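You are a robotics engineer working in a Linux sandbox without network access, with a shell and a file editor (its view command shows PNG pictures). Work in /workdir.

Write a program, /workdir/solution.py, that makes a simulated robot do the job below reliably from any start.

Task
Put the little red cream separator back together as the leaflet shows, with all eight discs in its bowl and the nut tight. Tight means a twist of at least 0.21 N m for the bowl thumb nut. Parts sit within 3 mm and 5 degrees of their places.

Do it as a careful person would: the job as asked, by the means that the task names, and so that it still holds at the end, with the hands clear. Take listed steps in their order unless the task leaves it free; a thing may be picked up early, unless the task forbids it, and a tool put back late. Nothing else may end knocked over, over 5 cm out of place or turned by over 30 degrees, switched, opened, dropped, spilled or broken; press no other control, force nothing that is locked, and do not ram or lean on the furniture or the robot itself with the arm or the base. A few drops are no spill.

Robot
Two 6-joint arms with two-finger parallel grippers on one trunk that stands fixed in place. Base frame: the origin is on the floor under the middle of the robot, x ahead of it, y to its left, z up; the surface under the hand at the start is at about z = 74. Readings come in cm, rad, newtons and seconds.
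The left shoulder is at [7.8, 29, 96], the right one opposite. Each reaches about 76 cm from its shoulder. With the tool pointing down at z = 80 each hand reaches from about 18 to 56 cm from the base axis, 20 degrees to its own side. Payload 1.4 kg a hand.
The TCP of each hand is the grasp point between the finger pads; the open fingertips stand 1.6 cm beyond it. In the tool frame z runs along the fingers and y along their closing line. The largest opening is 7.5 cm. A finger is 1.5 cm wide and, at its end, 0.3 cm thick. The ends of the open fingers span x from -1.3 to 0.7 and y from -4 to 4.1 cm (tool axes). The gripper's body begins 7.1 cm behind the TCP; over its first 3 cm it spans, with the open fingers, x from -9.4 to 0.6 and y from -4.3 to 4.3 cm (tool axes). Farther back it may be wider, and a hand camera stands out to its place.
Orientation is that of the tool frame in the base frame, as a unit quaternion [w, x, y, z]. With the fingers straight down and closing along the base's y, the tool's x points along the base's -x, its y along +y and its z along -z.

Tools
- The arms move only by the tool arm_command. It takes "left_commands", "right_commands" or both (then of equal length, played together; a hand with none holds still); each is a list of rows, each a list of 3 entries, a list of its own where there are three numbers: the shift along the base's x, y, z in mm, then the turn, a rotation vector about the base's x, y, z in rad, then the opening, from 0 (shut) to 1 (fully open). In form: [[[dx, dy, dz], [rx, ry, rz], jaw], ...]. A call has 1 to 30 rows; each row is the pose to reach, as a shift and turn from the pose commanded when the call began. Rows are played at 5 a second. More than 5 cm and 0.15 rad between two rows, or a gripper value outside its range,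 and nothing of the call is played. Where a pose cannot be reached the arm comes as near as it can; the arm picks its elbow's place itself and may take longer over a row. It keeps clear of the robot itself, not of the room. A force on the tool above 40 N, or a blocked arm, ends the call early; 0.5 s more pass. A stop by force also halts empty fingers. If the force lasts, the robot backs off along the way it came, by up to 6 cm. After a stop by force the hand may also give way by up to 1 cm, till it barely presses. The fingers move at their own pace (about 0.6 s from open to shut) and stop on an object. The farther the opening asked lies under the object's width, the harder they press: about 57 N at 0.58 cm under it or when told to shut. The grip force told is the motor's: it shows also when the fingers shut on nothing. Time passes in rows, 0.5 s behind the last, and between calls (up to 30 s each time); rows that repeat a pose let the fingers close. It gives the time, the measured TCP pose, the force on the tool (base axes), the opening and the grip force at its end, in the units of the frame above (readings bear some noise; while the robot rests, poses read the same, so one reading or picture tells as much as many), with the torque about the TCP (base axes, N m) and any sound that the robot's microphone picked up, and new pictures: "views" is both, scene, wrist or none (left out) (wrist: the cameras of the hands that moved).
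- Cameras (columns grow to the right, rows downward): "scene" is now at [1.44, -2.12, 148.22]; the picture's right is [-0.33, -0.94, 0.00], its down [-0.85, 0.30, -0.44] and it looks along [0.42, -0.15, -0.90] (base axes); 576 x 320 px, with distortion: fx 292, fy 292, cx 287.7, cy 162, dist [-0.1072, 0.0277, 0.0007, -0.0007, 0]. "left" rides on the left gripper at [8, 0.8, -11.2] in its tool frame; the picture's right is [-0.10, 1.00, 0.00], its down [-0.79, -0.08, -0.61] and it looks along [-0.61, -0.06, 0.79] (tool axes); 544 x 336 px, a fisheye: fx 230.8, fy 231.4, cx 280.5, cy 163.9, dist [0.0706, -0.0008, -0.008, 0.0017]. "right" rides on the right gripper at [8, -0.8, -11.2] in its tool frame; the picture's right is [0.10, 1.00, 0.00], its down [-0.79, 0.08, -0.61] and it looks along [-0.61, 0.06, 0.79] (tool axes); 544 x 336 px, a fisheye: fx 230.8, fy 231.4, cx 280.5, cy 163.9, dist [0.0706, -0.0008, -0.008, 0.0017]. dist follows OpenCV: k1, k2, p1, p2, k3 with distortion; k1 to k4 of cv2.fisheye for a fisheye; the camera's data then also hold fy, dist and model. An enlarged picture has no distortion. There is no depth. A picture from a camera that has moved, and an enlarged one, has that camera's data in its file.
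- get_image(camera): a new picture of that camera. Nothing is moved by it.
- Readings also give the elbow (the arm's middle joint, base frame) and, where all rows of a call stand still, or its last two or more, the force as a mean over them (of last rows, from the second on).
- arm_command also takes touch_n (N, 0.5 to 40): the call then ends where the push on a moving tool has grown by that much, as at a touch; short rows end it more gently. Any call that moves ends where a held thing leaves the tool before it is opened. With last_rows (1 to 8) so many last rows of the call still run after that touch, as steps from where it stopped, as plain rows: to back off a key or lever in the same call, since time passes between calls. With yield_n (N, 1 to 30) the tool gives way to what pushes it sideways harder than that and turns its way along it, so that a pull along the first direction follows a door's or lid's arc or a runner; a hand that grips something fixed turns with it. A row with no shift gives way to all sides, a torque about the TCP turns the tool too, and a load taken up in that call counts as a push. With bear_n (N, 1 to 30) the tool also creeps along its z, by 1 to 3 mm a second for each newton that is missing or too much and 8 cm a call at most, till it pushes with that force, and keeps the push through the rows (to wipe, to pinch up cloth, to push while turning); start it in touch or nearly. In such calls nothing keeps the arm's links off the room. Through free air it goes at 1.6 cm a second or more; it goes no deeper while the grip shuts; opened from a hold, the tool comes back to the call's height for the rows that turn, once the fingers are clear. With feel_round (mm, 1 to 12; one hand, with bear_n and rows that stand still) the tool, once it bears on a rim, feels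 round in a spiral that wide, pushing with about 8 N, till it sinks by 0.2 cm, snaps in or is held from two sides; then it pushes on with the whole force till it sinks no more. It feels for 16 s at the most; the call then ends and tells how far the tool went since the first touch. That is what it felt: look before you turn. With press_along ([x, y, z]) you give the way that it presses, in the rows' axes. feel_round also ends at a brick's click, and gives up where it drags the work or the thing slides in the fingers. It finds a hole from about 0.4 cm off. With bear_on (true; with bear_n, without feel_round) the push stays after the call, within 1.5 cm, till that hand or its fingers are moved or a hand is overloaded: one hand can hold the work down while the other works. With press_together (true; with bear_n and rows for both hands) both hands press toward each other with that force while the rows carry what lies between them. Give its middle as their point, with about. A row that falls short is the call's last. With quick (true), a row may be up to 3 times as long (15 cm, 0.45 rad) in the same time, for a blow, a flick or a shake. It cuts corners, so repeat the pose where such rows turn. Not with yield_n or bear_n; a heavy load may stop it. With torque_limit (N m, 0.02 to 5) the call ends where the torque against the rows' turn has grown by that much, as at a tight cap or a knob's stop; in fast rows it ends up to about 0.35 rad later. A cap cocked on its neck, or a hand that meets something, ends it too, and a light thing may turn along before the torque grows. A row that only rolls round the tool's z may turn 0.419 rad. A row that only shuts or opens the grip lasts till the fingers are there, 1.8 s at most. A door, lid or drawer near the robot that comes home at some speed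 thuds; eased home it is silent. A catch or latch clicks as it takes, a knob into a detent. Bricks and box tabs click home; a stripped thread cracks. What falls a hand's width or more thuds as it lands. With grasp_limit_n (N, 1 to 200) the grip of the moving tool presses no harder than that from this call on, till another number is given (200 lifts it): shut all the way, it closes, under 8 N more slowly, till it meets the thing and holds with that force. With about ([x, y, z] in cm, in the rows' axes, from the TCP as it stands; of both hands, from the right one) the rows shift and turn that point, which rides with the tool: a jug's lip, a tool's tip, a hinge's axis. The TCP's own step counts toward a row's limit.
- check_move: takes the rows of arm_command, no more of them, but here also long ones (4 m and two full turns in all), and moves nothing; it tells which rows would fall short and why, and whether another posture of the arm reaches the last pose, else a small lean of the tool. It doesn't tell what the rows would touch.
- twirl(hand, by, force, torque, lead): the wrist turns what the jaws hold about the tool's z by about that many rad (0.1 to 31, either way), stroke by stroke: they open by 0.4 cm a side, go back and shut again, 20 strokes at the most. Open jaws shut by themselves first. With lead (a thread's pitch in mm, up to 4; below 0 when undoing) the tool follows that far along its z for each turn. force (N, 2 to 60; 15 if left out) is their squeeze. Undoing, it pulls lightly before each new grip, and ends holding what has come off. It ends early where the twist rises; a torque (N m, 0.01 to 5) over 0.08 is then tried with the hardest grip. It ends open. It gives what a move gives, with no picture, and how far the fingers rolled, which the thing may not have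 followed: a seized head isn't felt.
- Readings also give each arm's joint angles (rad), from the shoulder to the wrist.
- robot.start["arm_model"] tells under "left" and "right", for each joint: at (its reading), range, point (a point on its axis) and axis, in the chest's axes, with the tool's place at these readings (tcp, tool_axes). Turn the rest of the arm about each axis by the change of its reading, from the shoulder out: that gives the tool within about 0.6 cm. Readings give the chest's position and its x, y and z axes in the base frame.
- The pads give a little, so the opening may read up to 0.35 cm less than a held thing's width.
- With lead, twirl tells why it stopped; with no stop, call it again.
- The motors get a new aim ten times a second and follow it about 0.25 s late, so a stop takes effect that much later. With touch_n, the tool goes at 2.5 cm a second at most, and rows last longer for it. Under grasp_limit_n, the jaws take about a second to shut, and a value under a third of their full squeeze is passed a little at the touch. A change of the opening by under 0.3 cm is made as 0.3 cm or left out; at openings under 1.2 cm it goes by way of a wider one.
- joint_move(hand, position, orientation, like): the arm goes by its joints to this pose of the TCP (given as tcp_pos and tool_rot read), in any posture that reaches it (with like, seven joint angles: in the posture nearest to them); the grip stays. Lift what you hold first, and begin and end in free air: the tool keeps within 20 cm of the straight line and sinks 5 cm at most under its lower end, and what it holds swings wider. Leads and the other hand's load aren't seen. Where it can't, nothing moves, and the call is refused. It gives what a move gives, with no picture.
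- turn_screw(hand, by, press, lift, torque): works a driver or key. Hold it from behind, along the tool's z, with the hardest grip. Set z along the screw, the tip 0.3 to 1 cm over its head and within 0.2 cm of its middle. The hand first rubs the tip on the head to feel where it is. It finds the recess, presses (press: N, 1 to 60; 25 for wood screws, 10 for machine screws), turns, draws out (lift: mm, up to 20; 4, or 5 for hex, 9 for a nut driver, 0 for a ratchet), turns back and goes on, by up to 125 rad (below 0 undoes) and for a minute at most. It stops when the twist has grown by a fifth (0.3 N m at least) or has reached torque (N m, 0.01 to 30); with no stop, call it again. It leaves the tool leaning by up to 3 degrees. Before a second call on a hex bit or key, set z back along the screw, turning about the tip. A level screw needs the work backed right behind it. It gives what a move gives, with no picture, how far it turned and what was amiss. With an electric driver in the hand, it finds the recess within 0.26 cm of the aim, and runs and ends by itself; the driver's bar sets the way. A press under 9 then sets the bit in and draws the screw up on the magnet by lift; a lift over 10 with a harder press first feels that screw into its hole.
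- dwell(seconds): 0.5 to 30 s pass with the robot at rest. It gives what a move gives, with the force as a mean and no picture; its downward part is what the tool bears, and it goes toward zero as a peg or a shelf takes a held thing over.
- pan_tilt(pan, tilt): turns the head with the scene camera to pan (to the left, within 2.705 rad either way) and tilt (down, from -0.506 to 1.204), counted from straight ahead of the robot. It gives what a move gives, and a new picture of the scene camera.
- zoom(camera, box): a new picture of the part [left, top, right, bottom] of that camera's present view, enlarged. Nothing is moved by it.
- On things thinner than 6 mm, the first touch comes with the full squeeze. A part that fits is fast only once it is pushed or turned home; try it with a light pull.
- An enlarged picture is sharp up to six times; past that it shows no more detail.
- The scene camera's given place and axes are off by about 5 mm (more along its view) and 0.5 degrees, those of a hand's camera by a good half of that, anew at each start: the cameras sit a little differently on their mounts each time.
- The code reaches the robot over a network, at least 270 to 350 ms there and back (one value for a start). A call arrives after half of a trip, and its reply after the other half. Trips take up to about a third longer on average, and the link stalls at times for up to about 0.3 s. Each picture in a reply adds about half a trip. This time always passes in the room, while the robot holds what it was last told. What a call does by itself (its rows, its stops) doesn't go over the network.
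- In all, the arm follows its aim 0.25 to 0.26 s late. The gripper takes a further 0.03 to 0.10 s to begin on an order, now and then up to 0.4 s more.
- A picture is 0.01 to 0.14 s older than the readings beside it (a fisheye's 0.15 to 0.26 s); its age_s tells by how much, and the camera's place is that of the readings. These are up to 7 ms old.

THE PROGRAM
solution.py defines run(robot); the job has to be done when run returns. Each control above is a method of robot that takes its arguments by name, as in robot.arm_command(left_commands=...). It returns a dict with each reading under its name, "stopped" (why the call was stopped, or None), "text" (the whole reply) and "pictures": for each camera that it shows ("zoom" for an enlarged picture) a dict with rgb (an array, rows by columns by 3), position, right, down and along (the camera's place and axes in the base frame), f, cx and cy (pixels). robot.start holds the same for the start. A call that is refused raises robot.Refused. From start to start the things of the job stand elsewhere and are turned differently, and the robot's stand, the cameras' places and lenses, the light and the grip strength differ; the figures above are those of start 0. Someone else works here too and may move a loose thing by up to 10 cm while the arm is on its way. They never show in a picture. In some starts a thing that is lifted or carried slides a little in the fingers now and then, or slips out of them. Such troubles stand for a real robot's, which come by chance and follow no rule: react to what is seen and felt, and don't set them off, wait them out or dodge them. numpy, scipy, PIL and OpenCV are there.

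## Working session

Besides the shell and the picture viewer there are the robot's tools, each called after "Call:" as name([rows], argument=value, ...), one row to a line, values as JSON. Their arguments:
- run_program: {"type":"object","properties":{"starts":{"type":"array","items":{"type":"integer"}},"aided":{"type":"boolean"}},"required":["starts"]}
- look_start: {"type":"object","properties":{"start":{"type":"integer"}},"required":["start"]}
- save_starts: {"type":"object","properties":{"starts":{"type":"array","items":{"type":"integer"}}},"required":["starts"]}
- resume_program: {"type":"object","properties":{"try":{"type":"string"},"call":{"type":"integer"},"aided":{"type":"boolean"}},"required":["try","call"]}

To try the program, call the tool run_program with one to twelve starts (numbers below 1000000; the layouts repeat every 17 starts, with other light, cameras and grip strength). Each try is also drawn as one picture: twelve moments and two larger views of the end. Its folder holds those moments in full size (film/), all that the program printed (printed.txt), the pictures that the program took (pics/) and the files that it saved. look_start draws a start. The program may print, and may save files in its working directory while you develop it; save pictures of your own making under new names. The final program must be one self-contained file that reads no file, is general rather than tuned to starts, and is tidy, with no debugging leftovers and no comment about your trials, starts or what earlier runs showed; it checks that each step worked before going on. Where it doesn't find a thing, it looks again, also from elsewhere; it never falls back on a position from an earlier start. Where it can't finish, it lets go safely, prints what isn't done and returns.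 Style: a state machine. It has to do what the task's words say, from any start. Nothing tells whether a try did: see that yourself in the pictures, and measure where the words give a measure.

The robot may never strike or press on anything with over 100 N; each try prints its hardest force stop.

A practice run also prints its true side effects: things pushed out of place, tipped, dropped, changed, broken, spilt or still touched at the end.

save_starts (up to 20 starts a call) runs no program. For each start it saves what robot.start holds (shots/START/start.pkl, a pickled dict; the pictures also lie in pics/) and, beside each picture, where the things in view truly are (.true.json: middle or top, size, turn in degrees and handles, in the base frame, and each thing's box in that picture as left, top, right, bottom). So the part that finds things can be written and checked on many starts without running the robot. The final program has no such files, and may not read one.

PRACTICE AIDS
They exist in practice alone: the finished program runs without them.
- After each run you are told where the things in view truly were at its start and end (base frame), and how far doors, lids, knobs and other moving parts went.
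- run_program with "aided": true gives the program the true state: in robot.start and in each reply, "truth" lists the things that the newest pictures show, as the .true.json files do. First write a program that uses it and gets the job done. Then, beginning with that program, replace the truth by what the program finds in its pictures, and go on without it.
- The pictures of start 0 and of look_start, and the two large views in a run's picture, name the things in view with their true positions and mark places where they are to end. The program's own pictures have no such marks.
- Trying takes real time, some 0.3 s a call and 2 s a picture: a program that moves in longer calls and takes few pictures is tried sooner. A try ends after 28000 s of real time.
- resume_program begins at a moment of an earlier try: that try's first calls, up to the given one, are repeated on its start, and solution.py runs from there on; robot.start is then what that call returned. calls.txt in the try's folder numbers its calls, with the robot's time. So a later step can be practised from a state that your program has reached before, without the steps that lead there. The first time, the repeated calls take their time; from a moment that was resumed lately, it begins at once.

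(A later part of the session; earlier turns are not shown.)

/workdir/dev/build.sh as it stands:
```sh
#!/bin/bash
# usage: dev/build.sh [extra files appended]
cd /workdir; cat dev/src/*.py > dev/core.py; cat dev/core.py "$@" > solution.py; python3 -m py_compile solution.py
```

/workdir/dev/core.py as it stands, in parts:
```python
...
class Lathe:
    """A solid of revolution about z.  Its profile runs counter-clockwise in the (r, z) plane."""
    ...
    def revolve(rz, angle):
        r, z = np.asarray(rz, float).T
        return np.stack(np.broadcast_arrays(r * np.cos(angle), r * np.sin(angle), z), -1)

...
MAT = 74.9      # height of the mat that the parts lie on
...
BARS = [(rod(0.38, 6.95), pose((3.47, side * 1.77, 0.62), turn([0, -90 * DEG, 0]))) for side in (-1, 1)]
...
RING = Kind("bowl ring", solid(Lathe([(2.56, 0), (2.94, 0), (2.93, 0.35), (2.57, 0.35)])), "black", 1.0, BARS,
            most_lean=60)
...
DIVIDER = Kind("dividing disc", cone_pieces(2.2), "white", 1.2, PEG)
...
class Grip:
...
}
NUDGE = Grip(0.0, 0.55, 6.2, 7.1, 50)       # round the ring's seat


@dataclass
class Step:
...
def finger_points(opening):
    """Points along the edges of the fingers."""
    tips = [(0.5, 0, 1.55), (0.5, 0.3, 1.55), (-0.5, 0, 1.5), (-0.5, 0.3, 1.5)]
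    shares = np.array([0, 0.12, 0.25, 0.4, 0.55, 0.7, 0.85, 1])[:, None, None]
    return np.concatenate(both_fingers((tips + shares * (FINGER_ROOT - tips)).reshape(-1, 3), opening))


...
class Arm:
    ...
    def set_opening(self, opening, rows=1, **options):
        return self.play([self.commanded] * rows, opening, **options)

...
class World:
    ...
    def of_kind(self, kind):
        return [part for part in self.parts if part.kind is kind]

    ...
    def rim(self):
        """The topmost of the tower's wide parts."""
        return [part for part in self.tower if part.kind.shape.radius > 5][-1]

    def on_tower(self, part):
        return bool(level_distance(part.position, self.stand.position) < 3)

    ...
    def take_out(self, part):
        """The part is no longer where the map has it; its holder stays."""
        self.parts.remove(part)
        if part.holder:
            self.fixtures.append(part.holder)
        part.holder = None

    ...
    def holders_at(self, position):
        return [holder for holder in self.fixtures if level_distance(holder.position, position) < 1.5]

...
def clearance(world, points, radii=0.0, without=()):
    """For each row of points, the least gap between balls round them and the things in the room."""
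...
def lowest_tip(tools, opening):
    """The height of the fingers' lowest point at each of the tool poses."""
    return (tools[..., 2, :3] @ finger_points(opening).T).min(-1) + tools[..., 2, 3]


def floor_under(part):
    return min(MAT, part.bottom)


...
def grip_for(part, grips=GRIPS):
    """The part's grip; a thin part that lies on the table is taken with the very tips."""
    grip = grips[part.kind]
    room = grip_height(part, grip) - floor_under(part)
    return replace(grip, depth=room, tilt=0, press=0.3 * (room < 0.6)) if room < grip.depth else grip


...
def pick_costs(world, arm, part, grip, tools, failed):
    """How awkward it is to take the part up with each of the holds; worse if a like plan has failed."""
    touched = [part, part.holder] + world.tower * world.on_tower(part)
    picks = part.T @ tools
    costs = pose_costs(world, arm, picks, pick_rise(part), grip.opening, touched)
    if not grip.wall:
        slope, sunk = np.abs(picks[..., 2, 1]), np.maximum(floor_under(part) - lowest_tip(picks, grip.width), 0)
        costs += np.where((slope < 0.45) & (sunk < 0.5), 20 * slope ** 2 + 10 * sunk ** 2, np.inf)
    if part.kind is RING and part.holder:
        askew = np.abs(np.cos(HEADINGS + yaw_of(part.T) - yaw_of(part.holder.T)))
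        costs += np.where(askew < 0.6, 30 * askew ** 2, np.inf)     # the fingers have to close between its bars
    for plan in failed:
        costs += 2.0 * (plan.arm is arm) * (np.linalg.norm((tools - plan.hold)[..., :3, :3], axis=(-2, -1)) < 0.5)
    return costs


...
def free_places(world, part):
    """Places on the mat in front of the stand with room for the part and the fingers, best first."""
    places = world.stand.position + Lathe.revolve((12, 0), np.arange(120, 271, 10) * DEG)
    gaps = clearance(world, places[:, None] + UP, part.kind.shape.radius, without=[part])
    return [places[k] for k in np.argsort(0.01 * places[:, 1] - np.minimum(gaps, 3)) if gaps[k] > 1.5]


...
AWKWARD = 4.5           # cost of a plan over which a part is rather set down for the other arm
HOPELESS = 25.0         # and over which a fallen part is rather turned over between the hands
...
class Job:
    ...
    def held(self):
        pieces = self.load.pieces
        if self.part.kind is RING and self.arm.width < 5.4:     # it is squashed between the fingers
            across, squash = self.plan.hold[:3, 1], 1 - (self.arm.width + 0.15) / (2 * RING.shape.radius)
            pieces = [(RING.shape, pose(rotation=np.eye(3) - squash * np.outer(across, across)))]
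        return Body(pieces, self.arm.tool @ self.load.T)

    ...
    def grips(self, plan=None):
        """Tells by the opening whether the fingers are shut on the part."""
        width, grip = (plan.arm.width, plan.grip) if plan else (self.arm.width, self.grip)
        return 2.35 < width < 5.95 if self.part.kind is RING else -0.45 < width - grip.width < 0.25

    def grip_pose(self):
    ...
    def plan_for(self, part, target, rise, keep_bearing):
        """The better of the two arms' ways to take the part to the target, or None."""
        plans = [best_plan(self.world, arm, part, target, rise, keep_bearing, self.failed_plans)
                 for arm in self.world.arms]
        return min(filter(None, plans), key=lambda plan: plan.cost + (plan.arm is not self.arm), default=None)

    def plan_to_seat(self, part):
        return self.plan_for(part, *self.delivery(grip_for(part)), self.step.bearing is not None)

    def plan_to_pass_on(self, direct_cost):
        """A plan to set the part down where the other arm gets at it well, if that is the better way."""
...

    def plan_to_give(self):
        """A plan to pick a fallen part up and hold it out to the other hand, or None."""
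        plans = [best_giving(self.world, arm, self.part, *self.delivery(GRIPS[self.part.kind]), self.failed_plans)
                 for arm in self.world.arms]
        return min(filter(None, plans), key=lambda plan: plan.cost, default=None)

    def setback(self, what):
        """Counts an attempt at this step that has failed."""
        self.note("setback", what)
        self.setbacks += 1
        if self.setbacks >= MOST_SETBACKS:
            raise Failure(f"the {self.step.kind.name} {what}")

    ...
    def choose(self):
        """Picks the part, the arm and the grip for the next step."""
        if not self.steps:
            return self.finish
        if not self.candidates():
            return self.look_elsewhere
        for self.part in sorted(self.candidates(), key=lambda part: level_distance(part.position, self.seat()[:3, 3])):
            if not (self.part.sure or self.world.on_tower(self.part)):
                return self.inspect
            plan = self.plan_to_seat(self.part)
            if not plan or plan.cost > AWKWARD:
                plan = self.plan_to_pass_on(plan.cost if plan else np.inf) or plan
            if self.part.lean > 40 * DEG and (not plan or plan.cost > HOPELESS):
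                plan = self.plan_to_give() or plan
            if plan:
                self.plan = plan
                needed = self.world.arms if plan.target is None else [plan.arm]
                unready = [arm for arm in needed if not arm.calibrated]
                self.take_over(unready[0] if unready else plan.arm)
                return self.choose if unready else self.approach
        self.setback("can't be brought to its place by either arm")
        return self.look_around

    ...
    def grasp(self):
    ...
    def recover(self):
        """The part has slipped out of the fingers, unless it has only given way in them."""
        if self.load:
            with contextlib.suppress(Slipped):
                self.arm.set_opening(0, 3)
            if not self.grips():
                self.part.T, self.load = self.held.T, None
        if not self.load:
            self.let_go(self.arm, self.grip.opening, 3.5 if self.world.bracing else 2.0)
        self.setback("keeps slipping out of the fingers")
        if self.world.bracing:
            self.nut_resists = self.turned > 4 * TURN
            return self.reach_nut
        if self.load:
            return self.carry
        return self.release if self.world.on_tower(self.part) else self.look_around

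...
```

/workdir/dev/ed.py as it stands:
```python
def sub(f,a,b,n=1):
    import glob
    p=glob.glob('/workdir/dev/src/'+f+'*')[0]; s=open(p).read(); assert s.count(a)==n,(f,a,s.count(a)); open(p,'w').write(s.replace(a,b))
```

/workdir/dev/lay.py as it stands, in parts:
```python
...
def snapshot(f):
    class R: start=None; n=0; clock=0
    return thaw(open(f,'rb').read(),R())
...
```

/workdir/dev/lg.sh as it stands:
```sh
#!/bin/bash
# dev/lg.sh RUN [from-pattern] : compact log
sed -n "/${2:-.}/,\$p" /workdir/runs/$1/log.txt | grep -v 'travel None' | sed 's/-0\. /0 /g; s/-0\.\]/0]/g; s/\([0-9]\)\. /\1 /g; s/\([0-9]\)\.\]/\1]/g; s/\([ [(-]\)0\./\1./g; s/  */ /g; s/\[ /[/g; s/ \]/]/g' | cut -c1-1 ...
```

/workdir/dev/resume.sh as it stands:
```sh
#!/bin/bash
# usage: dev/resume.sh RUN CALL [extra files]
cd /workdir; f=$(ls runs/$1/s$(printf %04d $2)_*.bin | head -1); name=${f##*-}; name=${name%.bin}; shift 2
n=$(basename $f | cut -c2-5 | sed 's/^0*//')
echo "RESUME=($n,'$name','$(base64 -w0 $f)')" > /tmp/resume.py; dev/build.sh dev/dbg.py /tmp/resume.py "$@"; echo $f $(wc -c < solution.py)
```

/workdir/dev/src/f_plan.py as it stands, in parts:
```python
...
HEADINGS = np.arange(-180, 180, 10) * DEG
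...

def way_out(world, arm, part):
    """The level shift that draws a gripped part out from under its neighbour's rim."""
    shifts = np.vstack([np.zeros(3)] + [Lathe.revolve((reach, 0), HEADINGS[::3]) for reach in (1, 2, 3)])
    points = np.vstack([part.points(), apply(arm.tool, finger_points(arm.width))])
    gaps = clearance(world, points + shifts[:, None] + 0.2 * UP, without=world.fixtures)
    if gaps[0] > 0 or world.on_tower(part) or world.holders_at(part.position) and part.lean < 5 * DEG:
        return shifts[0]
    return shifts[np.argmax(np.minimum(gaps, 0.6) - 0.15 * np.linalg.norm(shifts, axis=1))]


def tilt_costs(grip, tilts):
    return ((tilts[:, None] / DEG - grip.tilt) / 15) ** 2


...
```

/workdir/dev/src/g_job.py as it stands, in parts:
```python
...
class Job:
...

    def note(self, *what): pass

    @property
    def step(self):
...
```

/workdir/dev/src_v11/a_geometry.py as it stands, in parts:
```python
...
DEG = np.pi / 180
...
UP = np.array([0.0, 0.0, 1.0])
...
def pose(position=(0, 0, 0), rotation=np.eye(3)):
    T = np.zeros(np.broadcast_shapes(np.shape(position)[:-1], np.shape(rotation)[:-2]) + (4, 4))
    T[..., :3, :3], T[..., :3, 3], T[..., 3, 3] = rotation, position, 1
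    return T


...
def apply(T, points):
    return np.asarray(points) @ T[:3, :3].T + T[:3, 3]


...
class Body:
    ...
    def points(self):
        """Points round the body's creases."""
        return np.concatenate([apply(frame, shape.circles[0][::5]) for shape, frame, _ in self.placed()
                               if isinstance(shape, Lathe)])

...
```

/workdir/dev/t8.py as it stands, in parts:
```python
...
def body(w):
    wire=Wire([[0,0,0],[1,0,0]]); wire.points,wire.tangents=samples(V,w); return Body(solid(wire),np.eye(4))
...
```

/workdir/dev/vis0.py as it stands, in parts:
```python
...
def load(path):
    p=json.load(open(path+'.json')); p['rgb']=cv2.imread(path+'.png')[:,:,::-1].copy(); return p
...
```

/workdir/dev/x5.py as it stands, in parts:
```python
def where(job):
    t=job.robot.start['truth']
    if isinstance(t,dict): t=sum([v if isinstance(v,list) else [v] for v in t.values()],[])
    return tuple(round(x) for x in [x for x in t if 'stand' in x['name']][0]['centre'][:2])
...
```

```bash
cd /workdir
python3 - <<'E'
exec(open('/workdir/dev/ed.py').read())
sub('c','''NUDGE = Grip(0.0, 0.55, 6.2, 7.1, 50)       # round the ring's seat
''','''NUDGE = Grip(0.0, 0.55, 6.2, 7.1, 50)       # round the ring's seat
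PINCH = Grip(0.17, 0.45, 0.38, 1.6, 20, wall=2.75)      # for the ring when it leans on something
''')
sub('f','''    grip = grips[part.kind]
    room =''','''    if part.kind is RING and part.lean > 6 * DEG and part.bottom < MAT + 3:
        return PINCH
    grip = grips[part.kind]
    room =''')
sub('f','''    if not grip.wall:
        slope, sunk = np.abs(picks[..., 2, 1]), np.maximum(floor_under(part) - lowest_tip(picks, grip.width), 0)
        costs += np.where((slope < 0.45) & (sunk < 0.5), 20 * slope ** 2 + 10 * sunk ** 2, np.inf)
''','''    slope = 0.0 if grip.wall else np.abs(picks[..., 2, 1])
    sunk = np.maximum(floor_under(part) - lowest_tip(picks, grip.width), 0)
    costs += np.where((slope < 0.45) & (sunk < 0.5), 20 * slope ** 2 + 10 * sunk ** 2, np.inf)
''')
sub('g','''        if self.part.kind is RING and self.arm.width < 5.4:     # it is squashed between the fingers
''','''        if self.part.kind is RING and 1 < self.arm.width < 5.4:     # it is squashed between the fingers
''')
sub('g','''        return 2.35 < width < 5.95 if self.part.kind is RING else -0.45 < width - grip.width < 0.25
''','''        if self.part.kind is RING and not grip.wall:
            return 2.35 < width < 5.95
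        return -0.45 < width - grip.width < 0.25
''')
sub('g','''    def plan_to_give(self):''','''    def plan_to_rack(self):
        """A plan to lay the fallen ring on its bars again or, failing that, on a free place; or None."""
        places = [body.position + UP * RING.rest for body in self.world.fixtures if body.pieces is BARS]
        plans = (self.plan_for(self.part, pose(place), 3.5, False)
                 for place in places + free_places(self.world, self.part)[:1])
        return next((replace(plan, to_seat=False) for plan in plans if plan), None)

    def plan_to_give(self):''')
sub('g','''            plan = self.plan_to_seat(self.part)
            if not plan or plan.cost > AWKWARD:
                plan = self.plan_to_pass_on(plan.cost if plan else np.inf) or plan
            if self.part.lean > 40 * DEG and (not plan or plan.cost > HOPELESS):
                plan = self.plan_to_give() or plan
            if plan:
''','''            plan = self.choose_plan()
            if plan:
''')
sub('g','''    def setback(self, what):''','''    def choose_plan(self):
        """How the part is best taken: straight to its seat, by way of another place, or from hand to hand."""
        if grip_for(self.part) is PINCH:
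            return self.plan_to_rack()
        plan = self.plan_to_seat(self.part)
        if not plan or plan.cost > AWKWARD:
            plan = self.plan_to_pass_on(plan.cost if plan else np.inf) or plan
        if self.part.lean > 40 * DEG and (not plan or plan.cost > HOPELESS):
            plan = self.plan_to_give() or plan
        return plan

    def setback(self, what):''')
sub('g','self.arm.set_opening(0, 3)','self.arm.set_opening(0, 8)')
E
grep -n 'class Body' -A22 dev/src/a_geometry.py; dev/build.sh dev/dbg.py; cat > dev/t69.py <<'E'
exec(open('/workdir/dev/t44.py').read().split("CASES=")[0])
for f in ['033_start84/s0045_1-choose.bin']+[x[14:] for x in sorted(glob.glob('/workdir/runs/034_start84/s*1-choose.bin'))[2:12:2]]:
    job=snapshot('/workdir/runs/'+f); w=job.world; job.part=w.of_kind(RING)[0]; t=time.process_time(); p=job.choose_plan()
    if not p: print(f,None); continue
    T=job.part.T@p.hold
    print(f,job.part.middle,job.part.axis,p.arm.side,round(p.cost,1),p.grip is PINCH,'contact',apply(T,p.contact),'fingers',T[:3,2],'close',T[:3,1],'target',p.target[:3,3],[b.position for b in w.fixtures],'%.1fs'%(time.process_time()-t))
E
cd dev; python3 t69.py
```

```text
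259:class Body:
260-    """Shapes that are fixed to each other, at a pose."""
261-
262-    def __init__(self, pieces, T):
263-        self.pieces, self.T = pieces, T
264-
265-    @property
266-    def position(self):
267-        return self.T[:3, 3]
268-
269-    @property
270-    def axis(self):
271-        return self.T[:3, 2]
272-
273-    @property
274-    def lean(self):
275-        return angle_between(self.axis, UP)
276-
277-    @property
278-    def top(self):
279-        return self.points()[:, 2].max()
280-
281-    @property
033_start84/s0045_1-choose.bin [58.32 16.75 75.9 ] [-0.23  0.16  0.96] left 6.2 True contact [60.78 15.8  76.66] fingers [ 0.37  0.24 -0.9 ] close [-0.9   0.35 -0.28] target [60.79 16.05 75.9 ] [array([60.79, 16.05, 74.9 ])] 0.4s
034_start84/s0059_1-choose.bin [58.14 16.5  75.79] [-0.22  0.03  0.98] left 7.2 True contact [60.78 16.01 76.39] fingers [ 0.27  0.39 -0.88] close [-0.96  0.18 -0.22] target [60.79 16.05 75.9 ] [array([60.79, 16.05, 74.9 ])] 0.4s
034_start84/s0073_1-choose.bin [58.72 16.23 75.77] [-0.23  0.    0.97] left 8.6 True contact [61.36 15.75 76.37] fingers [ 0.27  0.33 -0.9 ] close [-0.96  0.17 -0.22] target [60.79 16.05 75.9 ] [array([60.79, 16.05, 74.9 ])] 0.4s
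034_start84/s0087_1-choose.bin [58.59 16.32 75.79] [-0.22  0.01  0.98] left 8.3 True contact [61.24 15.84 76.38] fingers [ 0.26  0.33 -0.91] close [-0.96  0.17 -0.21] target [60.79 16.05 75.9 ] [array([60.79, 16.05, 74.9 ])] 0.4s
034_start84/s0103_1-choose.bin [58.66 16.29 75.81] [-0.22 -0.    0.98] left 8.4 True contact [61.31 15.82 76.4 ] fingers [ 0.27  0.34 -0.9 ] close [-0.96  0.17 -0.22] target [60.79 16.05 75.9 ] [array([60.79, 16.05, 74.9 ])] 0.3s
034_start84/s0118_1-choose.bin [58.62 16.26 75.77] [-0.22 -0.02  0.97] left 8.8 True contact [61.26 15.78 76.36] fingers [ 0.27  0.35 -0.9 ] close [-0.96  0.18 -0.22] target [60.79 16.05 75.9 ] [array([60.79, 16.05, 74.9 ])] 0.4s
```

```bash
cd /workdir; printf 'STOP_AT=2\nMOST_SETBACKS=4\n' > /tmp/stop2.py; dev/resume.sh 033_start84 45 /tmp/stop2.py
```

```text
runs/033_start84/s0045_1-choose.bin 448366
```

Call:
resume_program(try="033_start84", call=45, aided=true)

```text
start 84: the program ran to its end; ended at 250 s after 56 calls; force stops 0; side effects: none; picture: runs/035_start84/film.png
truly, at the start (base frame, cm): separator stand middle [51.0, -5.0, 79.4], turned -90.0 degrees; bowl base middle [55.2, 7.8, 79.8], turned -126.0 degrees; bowl ring middle [60.0, 16.5, 76.1], turned -90.0 degrees; cone disc middle [37.0, 8.5, 76.7], turned -90.0 degrees; cone disc middle [37.0, 16.5, 76.7], turned -90.0 degrees; cone disc middle [37.0, 24.5, 76.7], turned -90.0 degrees; cone disc middle [37.0, 32.5, 76.7], turned -90.0 degrees; cone disc middle [44.5, 8.5, 76.7], turned -90.0 degrees; cone disc middle [44.5, 16.5, 76.7], turned -90.0 degrees; cone disc middle [44.5, 24.5, 76.7], turned -90.0 degrees; cone disc middle [44.5, 32.5, 76.7], turned -90.0 degrees; dividing disc middle [52.2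, 16.5, 77.2], turned -90.0 degrees; bowl hood middle [65.9, 28.6, 77.8], turned -150.0 degrees; skim milk spout middle [38.5, -23.1, 77.5], turned -90.0 degrees; cream spout middle [50.5, -23.1, 77.0], turned -90.0 degrees; float chamber middle [36.2, -42.8, 77.0], turned -25.0 degrees
truly, at the end (base frame, cm): separator stand middle [51.0, -5.0, 79.4], turned -90.0 degrees; bowl base middle [51.0, -5.0, 86.2], turned -145.0 degrees; bowl ring middle [51.0, -5.1, 83.9], turned 130.0 degrees; cone disc middle [37.0, 8.5, 76.7], turned -90.0 degrees; cone disc middle [37.0, 16.5, 76.7], turned -90.0 degrees; cone disc middle [37.0, 24.5, 76.7], turned -90.0 degrees; cone disc middle [37.0, 32.5, 76.7], turned -90.0 degrees; cone disc middle [44.5, 8.5, 76.7], turned -90.0 degrees; cone disc middle [44.5, 16.5, 76.7], turned -90.0 degrees; cone disc middle [44.5, 24.5, 76.7], turned -90.0 degrees; cone disc middle [44.5, 32.5, 76.7], turned -90.0 degrees; dividing disc middle [51.3, 16.5, 77.6], turned -91.0 degrees; bowl hood middle [65.9, 28.6, 77.8], turned -150.0 degrees; skim milk spout middle [38.5, -23.1, 77.5], turned -90.0 degrees; cream spout middle [50.5, -23.1, 77.0], turned -90.0 degrees; float middle [61.0, -18.0, 76.1], turned -90.0 degrees
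stopped | step 2 setbacks 1 real 243 s
```

```bash
cd /workdir; dev/lg.sh 035_start84 | grep -v '^END' | head -60 | cut -c1-150
```

```text
== step 1 bowl ring left cost 6.2 RELAY tilt 25 at [58.36 16.72 75.73] lean 17
 [47 131s] approach fit(.80/192 [.02 -.02 -.02] [.1 -.4 .2]) T[-.73 .06 .02] t17 y-97.0
 [51 140s] descend [-.17 .1 -.06] [.3 .5 .1] F[4 -1 0] g0
 [53 144s] at grip [-.08 -.07 -.2] [-.2 -.1 -.1]
 [54 146s] closed .29 F[-3 0 1] g22
 [55 148s] lifted .29 F[-7 2 -1] g22
-> put_back
== step 1 bowl ring left cost 7.4 tilt 35 at [60.79 16.05 75.9] lean 0
 [65 174s] approach fit(.76/199 [.1 -.15 .02] [.2 0 0]) T[-.79 .4 .01] t0 y107.0
 [67 178s] descend [.16 .01 .31] [-.3 -.3 .1] F[8 1 4] g0
 [69 182s] at grip [-.11 .14 .12] [.1 .4 0]
 [70 187s] closed 2.65 F[-11 2 2] g15
 [71 189s] lifted 2.65 F[0 0 -1] g15
 [73 193s] tower fit(.77/234 [-.02 .02 .01] [0 .1 0]) fit(.66/338 [0 0 .02] [0 -.1 0])
 [73 193s] measure fit(.71/177 [.04 -.05 -.14] [1.2 -.4 1.3]) [.04 -.05 -.14] [1.2 -.4 1.3] T[-.71 .53 0] t1 y130.0
 [73 193s] room [-.03 .51] [.95 .91]
 [75 198s] tower fit(.71/304 [-.04 -.03 -.07] [-.1 0 .1]) fit(.67/259 [0 0 -.01] [-.1 0 0])
 [75 198s] measure fit(.66/163 [-.07 .07 .04] [-.7 .6 0]) [-.07 .07 .04] [-.7 .6 0] T[-.75 .43 -.06] t1 y130.0
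 [75 198s] room [.45 1.18] [.94 .9]
 [78 205s] aim .22 1.23 [-.05 .03 0] [.1 0 0]
 [79 207s] descend .45 [.08 .01 .48] [-.1 -.2 0] F[0 0 1] g22
 [79 207s] settled [.08 .01 .48] [-.1 -.2 0]
 [82 211s] tower fit(.72/271 [.01 .03 .04] [0 .1 0]) fit(.64/300 [-.01 .02 .03] [-.2 -.1 0])
 [82 211s] verify .78 1 [.03 -.08 .24] [2.7 1.5 0] T[-.67 .41 -.02] t3 y130.0 z[83.7, 84.5]
 [84 214s] tower fit(.84/151 [-.02 -.01 -.06] [.1 .1 0]) fit(.63/294 [-.01 0 .01] [-.1 -.1 0])
 [84 214s] verify .80 1 [.04 -.09 .22] [2.7 1.6 0] T[-.67 .42 0] t3 y130.0 z[83.7, 84.5]
 [84 214s] setback does not sit right
-> nudge
 [84 214s] nudge right 35.00 [-.64 .77 0]
 [88 225s] calibrate right True 1
 [90 229s] calibrate right True 2
 [92 233s] tower fit(.71/333 [-.38 .2 -.18] [.1 .4 -.1]) fit(.64/281 [-.03 -.04 .02] [.2 -.2 0])
 [94 238s] descend [0 -.01 -.04] [.1 .1 0] F[-1 0 1] g0
 [95 239s] closed 6.06 [.02 -.05 -.03] [.1 0 0] F[-1 0 0] g55
 [98 244s] tower fit(.74/289 [.03 .05 0] [0 .1 0]) fit(.67/301 [-.02 .02 .04] [.2 -.2 0])
 [98 244s] verify .76 1 [.01 -.04 .07] [-.1 .2 0] T[-.69 .45 -.06] t0 y130.0 z[83.7, 84.1]
stopped
```

```bash
cd /workdir; python3 - <<'E'
import pickle
s,R=pickle.load(open('runs/035_start84/rec.pkl','rb'))
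for n,name,k,r in R[:22]:
    side='left' if 'left_commands' in k else 'right' if 'right_commands' in k else None
    if side: print(n,side,len(k[side+'_commands']),'w',r[side+'_width'],r[side+'_tcp_pos'], [ (t['centre'],t.get('tilt')) for t in (r.get('truth') or []) if 'ring' in t['name'] or 'divid' in t['name']])
E
cd dev; cat > t70.py <<'E'
exec(open('/workdir/dev/t44.py').read().split("CASES=")[0])
job=snapshot('/workdir/runs/035_start84/s0047_1-grasp.bin'); w=job.world; p=job.part; print(p.middle,w.of_kind(DIVIDER)[0].middle); w.take_out(p)
print(clearance(w,(p.points()+.2*UP)[None],without=w.fixtures), len(p.points()))
E
python3 t70.py; grep -n 'def points' -A8 src/a_geometry.py; grep -n 'self.points\b' src/a_geometry.py | head
```

```text
46 left 22 w 1.51 [59.74, 15.76, 81.97] [([57.6, 16.8, 75.9], 17), ([52.2, 16.5, 77.2], 0)]
48 left 7 w 1.51 [59.18, 15.91, 78.87] [([57.6, 16.8, 75.9], 17), ([52.2, 16.5, 77.2], 0)]
49 left 6 w 1.51 [59.72, 15.72, 79.22] [([57.6, 16.8, 75.9], 17), ([52.2, 16.5, 77.2], 0)]
50 left 7 w 1.51 [59.43, 15.83, 78.88] [([57.6, 16.8, 75.9], 17), ([52.2, 16.5, 77.2], 0)]
51 left 3 w 1.51 [59.51, 15.74, 77.89] [([57.6, 16.8, 75.9], 17), ([52.2, 16.5, 77.2], 0)]
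52 left 6 w 1.51 [59.9, 15.55, 78.15] [([57.6, 16.8, 75.9], 17), ([52.2, 16.5, 77.2], 0)]
53 left 6 w 1.51 [59.58, 15.62, 77.73] [([57.6, 16.8, 75.9], 17), ([52.2, 16.5, 77.2], 0)]
54 left 2 w 0.29 [59.53, 15.65, 77.61] [([57.4, 16.8, 76.0], 13), ([52.2, 16.5, 77.2], 0)]
55 left 6 w 0.29 [59.0, 15.93, 80.28] [([56.8, 17.0, 78.6], 12), ([51.9, 16.5, 77.8], 43)]
56 left 30 w 0.29 [57.57, 16.44, 81.61] [([60.3, 15.9, 80.6], 4), ([51.7, 16.5, 77.8], 49)]
57 left 1 w 0.29 [57.7, 16.5, 81.58] [([60.4, 15.9, 80.6], 4), ([51.7, 16.5, 77.8], 49)]
58 left 6 w 0.29 [57.51, 16.88, 80.99] [([60.2, 16.1, 79.9], 4), ([51.7, 16.5, 77.8], 49)]
59 left 7 w 0.29 [57.2, 16.71, 80.81] [([59.9, 16.2, 79.8], 3), ([51.7, 16.5, 77.8], 49)]
60 left 9 w 0.29 [57.41, 16.71, 80.47] [([60.1, 16.2, 79.5], 3), ([51.7, 16.5, 77.8], 49)]
61 left 8 w 0.29 [57.51, 17.01, 77.39] [([60.1, 16.3, 76.3], 4), ([51.7, 16.5, 77.8], 49)]
62 left 2 w 1.59 [57.24, 17.07, 76.99] [([60.1, 16.3, 76.1], 0), ([51.7, 16.5, 77.8], 49)]
63 left 7 w 1.59 [57.01, 17.17, 79.71] [([60.1, 16.3, 76.1], 0), ([51.7, 16.5, 77.8], 49)]
64 left 19 w 6.94 [60.24, 17.08, 82.19] [([60.1, 16.3, 76.1], 0), ([51.3, 16.5, 77.6], 62)]
66 left 5 w 6.94 [59.95, 16.97, 78.55] [([60.1, 16.3, 76.1], 0), ([51.3, 16.5, 77.6], 62)]
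67 left 3 w 6.94 [60.12, 16.84, 77.83] [([60.1, 16.3, 76.1], 0), ([51.3, 16.5, 77.6], 62)]
[58.33 16.74 75.88] [53.02 16.11 77.2 ]
[0.16] 53
285:    def points(self):
286-        """Points round the body's creases."""
287-        return np.concatenate([apply(frame, shape.circles[0][::5]) for shape, frame, _ in self.placed()
288-                               if isinstance(shape, Lathe)])
289-
290-    @property
291-    def middle(self):
292-        shape, offset = self.pieces[0]
293-        return apply(self.T @ offset, shape.middle)
231:        self.points, self.tangents = np.concatenate(points), np.concatenate(tangents)
234:        return self.points, self.tangents
279:        return self.points()[:, 2].max()
283:        return self.points()[:, 2].min()
331:        rim = self.points()
```

```bash
cd /workdir; python3 - <<'E'
exec(open('/workdir/dev/ed.py').read())
s=open('/workdir/dev/src/f_plan.py').read()
a=s.index('def way_out('); b=s.index('def tilt_costs')
s=s[:a]+'''def way_out(world, arm, part):
    """The level shift that draws a gripped part away from under its neighbour's rim."""
    shifts = np.vstack([np.zeros(3)] + [Lathe.revolve((reach, 0), HEADINGS[::3]) for reach in (1, 2, 3)])
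    own, fingers = [clearance(world, points + shifts[:, None] + 0.2 * UP, without=world.fixtures)
                    for points in (part.points(), apply(arm.tool, finger_points(arm.width)))]
    if own[0] > 0.8 or world.on_tower(part) or world.holders_at(part.position) and part.lean < 5 * DEG:
        return shifts[0]
    return shifts[np.argmax(np.minimum(own, fingers + 1).clip(None, 1.5) - 0.15 * np.linalg.norm(shifts, axis=1))]


'''+s[b:]
open('/workdir/dev/src/f_plan.py','w').write(s)
E
dev/build.sh dev/dbg.py; cat dev/build.sh; sed -n 1,80p dev/mock.py | cut -c1-220
```

```text
#!/bin/bash
# usage: dev/build.sh [extra files appended]
cd /workdir; cat dev/src/*.py > dev/core.py; cat dev/core.py "$@" > solution.py; python3 -m py_compile solution.py
# offline dry run: ideal arms, vision stubbed; catches crashes, row limits and tells the robot time
import os,sys
exec(open('/workdir/dev/lay.py').read())
class Refused(Exception): pass
class Mock:
    Refused=Refused
    def __init__(s,job):
        s.job=job; s.start=job.robot.start; s.clock=0; s.cmd={a.side:a.read.copy() for a in job.world.arms}; s.w={'left':7.5,'right':7.5}; s.pics=0; s.turn=0
    def reply(s,stopped=None):
        r=dict(clock=s.clock,stopped=stopped,text='',pictures={})
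        for k,T in s.cmd.items():
            x,y,z,w=Rotation.from_matrix(T[:3,:3]).as_quat(); r.update({k+'_tcp_pos':T[:3,3].tolist(),k+'_tool_rot':[w,x,y,z],k+'_width':s.w[k],k+'_force':[0,0,0],k+'_wrist_torque':[0,0,0]})
        return r
    def arm_command(s,left_commands=None,right_commands=None,**o):
        stopped=None
        for k,rows in(('left',left_commands),('right',right_commands)):
            if not rows: continue
            assert len(rows)<=30
            P=[s.cmd[k]]+[motion(np.r_[np.array(a)/10,b],s.cmd[k][:3,3])@s.cmd[k] for a,b,_ in rows]
            for a,b in zip(P,P[1:]):
                t=twist_to(a,b); assert np.linalg.norm(t[:3])<5 and np.linalg.norm(t[3:])<.15,t
            arm=[a for a in s.job.world.arms if a.side==k][0]; m=arm.kinematics.solve(np.array(P))[1].min()
            if m<-.01: LOG.append('   MARGIN %.2f'%m)
            if 'torque_limit' in o:
                s.turn+=sum(np.linalg.norm(twist_to(a,b)[3:]) for a,b in zip(P,P[1:]))
                if s.turn>45: stopped='torque'; P=P[:2]
            s.cmd[k]=P[-1]; j=rows[-1][2]*7.5; s.w[k]=j if j>0 else 5.7 if s.job.step.kind is NUT and s.job.turned is not None and abs(P[-1][2,2])<.3 else (s.job.grip if k==s.job.arm.side else GRIPS[s.job.step.kind]).wid
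        return s.reply(stopped)
    def pic(s,camera):
        s.pics+=1; s.clock+=.5; a=[a for a in s.job.world.arms if a.side==camera][0]; T=s.cmd[camera]@a.told_mount
        return dict(rgb=np.zeros((544,544,3),np.uint8),position=T[:3,3],right=T[:3,0],down=T[:3,1],along=T[:3,2],f=400,cx=272,cy=272)
    def zoom(s,camera,box): return {**s.reply(),'pictures':{'zoom':s.pic(camera)}}
    def get_image(s,camera): return {**s.reply(),'pictures':{camera:s.pic(camera)}}
    def dwell(s,seconds): s.clock+=seconds; return s.reply()
def identify(s,picture,part): part.sure=True; return True
World.identify=identify
def match(picture,bodies,screens,pivot,covariance,tries=3):
    t=np.zeros(6); b=bodies[0]
    if getattr(b,'kind',None) is NUT and JOB[0].turned: t[2]=JOB[0].seat(-min(JOB[0].turned/TURN*.11,.8))[2,3]-b.position[2]
    return Fit(t,np.eye(6)*100,.7,300)
JOB=[None]
def dry(i):
    LOG.clear(); job=layout(i); del job.take_over; w=job.world; JOB[0]=job
    for a in w.arms: a.commanded=a.read.copy()
    for p in w.parts: w.belief.renew(p,spread(.1,.01))
    r=Counter(Mock(job)); job.robot=r
    for a in w.arms: a.robot=r
    state=job.choose; t=time.process_time(); end='ok'
    try:
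        while state:
            if state.__name__=='approach': LOG.append(f"== {job.step.kind.name} {job.arm.side} cost {job.plan.cost:.1f}{'' if job.plan.to_seat else ' RELAY'} tilt {angle_between(job.plan.hold[:3,2],-UP)/DEG:.0f}")
            state=state()
    except Exception: end=traceback.format_exc()[-900:]
    open(f'log{i}.txt','w').write('\n'.join(LOG))
    return f'{i} {end} clock {r.clock:.0f} calls {r.n} pics {r._r.pics} cpu {time.process_time()-t:.0f} '+' '.join(l.strip() for l in LOG if 'RELAY' in l or 'MARGIN' in l or 'stroke' in l or 'brace ' in l or 'setback' in
if __name__=='__main__':
    os.makedirs('/tmp/mock',exist_ok=True); os.chdir('/tmp/mock')
    import multiprocessing as mp
    for r in mp.Pool(2).map(dry,[int(a) for a in sys.argv[1:]] or range(17)): print(r)
```

```bash
cd /workdir; cat > dev/tidy.py <<'E'
# builds the final solution.py (or argv[1]) from dev/src without the notes; reports leftovers
import glob,re,ast,sys
src=''.join(open(f).read() for f in sorted(glob.glob('/workdir/dev/src/*.py')))
src=src.replace('    def note(self, *what): pass\n\n','')
src=re.sub(r'(?m)^ *self\.note\(.*\)\n','',src)
out=sys.argv[1] if len(sys.argv)>1 else '/workdir/solution.py'
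open(out,'w').write(src); tree=ast.parse(src)
assert 'note' not in src.replace('denote','')
for i,l in enumerate(src.split('\n'),1):
    if len(l)>120: print('long',i,len(l))
for f in ast.walk(tree):
    if isinstance(f,ast.FunctionDef):
        names=[n for n in ast.walk(f) if isinstance(n,ast.Name)]
        st={n.id for n in names if isinstance(n.ctx,ast.Store)}|{a.arg for a in f.args.args}; ld=[n.id for n in names if isinstance(n.ctx,ast.Load)]
        un=st-set(ld)-{'_','self'}
        if un: print('unused in',f.name,un)
defs=[n.name for n in ast.walk(tree) if isinstance(n,(ast.FunctionDef,ast.ClassDef))]+[t.id for n in tree.body if isinstance(n,ast.Assign) for x in n.targets for t in ast.walk(x) if isinstance(t,ast.Name)]+[a.asname or a.name for n in tree.body if isinstance(n,(ast.Import,ast.ImportFrom)) for a in n.names]
for d in defs:
    if not d.startswith('__') and d!='run' and len(re.findall(r'\b'+d+r'\b',src))<2: print('never used',d)
at={n.attr for n in ast.walk(tree) if isinstance(n,ast.Attribute) and isinstance(n.ctx,ast.Store)}-{n.attr for n in ast.walk(tree) if isinstance(n,ast.Attribute) and isinstance(n.ctx,ast.Load)}
print('attrs only stored',at,'| lines',src.count('\n'))
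E
python3 dev/tidy.py /tmp/tidy.py; sed -n 1,40p /tmp/tidy.py; grep -n -B3 -A3 'self.note' dev/src/g_job.py | grep -c note
```

```text
unused in outline {'eye'}
unused in hides {'eye'}
attrs only stored set() | lines 2666
"""Puts the little cream separator together as its leaflet shows.

All parts are solids of revolution.  Their outlines are fitted to the edges in the pictures: the
scene camera maps the table, and the hand cameras calibrate the arms, measure each part before it
is gripped, while it is held and after it is seated.  Lengths are in cm, poses are 4 x 4 matrices
in the base frame.
"""
import contextlib
import itertools
from dataclasses import dataclass, replace

import cv2
import numpy as np
from scipy.spatial import ConvexHull
from scipy.spatial.transform import Rotation

DEG = np.pi / 180
TURN = 2 * np.pi
UP = np.array([0.0, 0.0, 1.0])


# ---------------------------------------------------------------- rigid motions

def pose(position=(0, 0, 0), rotation=np.eye(3)):
    T = np.zeros(np.broadcast_shapes(np.shape(position)[:-1], np.shape(rotation)[:-2]) + (4, 4))
    T[..., :3, :3], T[..., :3, 3], T[..., 3, 3] = rotation, position, 1
    return T


def turn(vector):
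    return Rotation.from_rotvec(vector).as_matrix()


def rotation_vector(R):
    return Rotation.from_matrix(R).as_rotvec()


def orthonormal(axes):
    """The rotation whose columns come nearest to the three axes."""
    u, _, v = np.linalg.svd(np.array(axes, float).T)
36
```

```bash
cd /workdir/dev; cat > /tmp/wo.py <<'E'
E
sed -i 's/^JOB=\[None\]/JOB=[None]\n_wo=way_out\ndef way_out(w,a,p):\n    r=_wo(w,a,p)\n    if r.any(): LOG.append("   MARGIN wayout %s %s"%(p.kind.name,r))\n    return r/' mock.py; time OMP_NUM_THREADS=1 python3 mock.py | cut -c1-200
```

```text
0 ok clock 902 calls 385 pics 83 cpu 14 [185 381s] brace left 85.00 [193 398s] stroke right 19 10.00
1 ok clock 1017 calls 456 pics 83 cpu 15 MARGIN -0.02 [185 379s] brace left 85.00 [193 396s] stroke right 10 30.00 MARGIN -0.02
2 ok clock 964 calls 404 pics 84 cpu 17 == thumb nut left cost 2.4 RELAY tilt 20 [203 433s] brace left 85.00 [211 453s] stroke right 19 10.00
3 ok clock 902 calls 388 pics 83 cpu 16 [188 382s] brace left 85.00 [197 403s] stroke right 19 5.00
4 ok clock 957 calls 402 pics 84 cpu 16 MARGIN -0.02 MARGIN wayout bowl hood [1. 0. 0.] == thumb nut left cost 2.4 RELAY tilt 20 [200 424s] brace left 85.00 [208 444s] stroke right 19 10.00 MARGIN -0.
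5 ok clock 921 calls 389 pics 83 cpu 16 [189 396s] brace left 85.00 [196 411s] stroke right 19 10.00
6 ok clock 899 calls 388 pics 83 cpu 16 [186 372s] brace left 88.00 [195 393s] stroke right 19 10.00
7 ok clock 944 calls 402 pics 84 cpu 16 == bowl hood left cost 2.4 RELAY tilt 35 [200 417s] brace left 88.00 [209 438s] stroke right 19 10.00
8 ok clock 891 calls 385 pics 83 cpu 15 [186 375s] brace left 85.00 [193 390s] stroke right 19 5.00
9 ok clock 889 calls 386 pics 83 cpu 15 [186 369s] brace left 88.00 [195 390s] stroke right 19 10.00
10 ok clock 892 calls 385 pics 83 cpu 15 [186 374s] brace left 85.00 [193 389s] stroke right 19 10.00
11 ok clock 1022 calls 457 pics 83 cpu 14 MARGIN -0.02 [186 384s] brace left 85.00 [194 400s] stroke right 10 30.00 MARGIN -0.02
12 ok clock 903 calls 385 pics 83 cpu 14 [185 382s] brace left 85.00 [193 398s] stroke right 19 10.00
13 ok clock 955 calls 407 pics 83 cpu 16 [186 378s] brace left 85.00 [194 395s] stroke right 15 15.00
14 ok clock 1053 calls 451 pics 85 cpu 16 MARGIN -0.02 == bowl hood left cost 2.0 RELAY tilt 30 == thumb nut left cost 4.0 RELAY tilt 30 [215 468s] brace left 88.00 [223 487s] stroke right 13 15.00 MA
15 ok clock 940 calls 402 pics 84 cpu 17 == bowl hood left cost 3.5 RELAY tilt 40 [200 415s] brace left 88.00 [209 436s] stroke right 19 10.00
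16 ok clock 1075 calls 472 pics 84 cpu 16 MARGIN -0.02 MARGIN -0.02 == thumb nut left cost 2.2 RELAY tilt 15 [201 427s] brace left 88.00 [209 448s] stroke right 10 25.00 MARGIN -0.02 MARGIN -0.02 MARG
real	2m19.810s
user	4m23.145s
sys	0m0.910s
```

```bash
cd /workdir; cp -r dev/src dev/src_v12; dev/build.sh dev/dbg.py; tail -3 solution.py | cut -c1-100
```

```text
    pickle.dump((({a:b for a,b in robot.start.items() if a!='pictures'}),REC),open('rec.pkl','wb'))
    LOG.append(end); open('log.txt','w').write('\n'.join(LOG)+'\n')
    print(end,'| step',len(STEPS)-len(job.steps),'setbacks',sum('setback' in l for l in LOG),'real %
```

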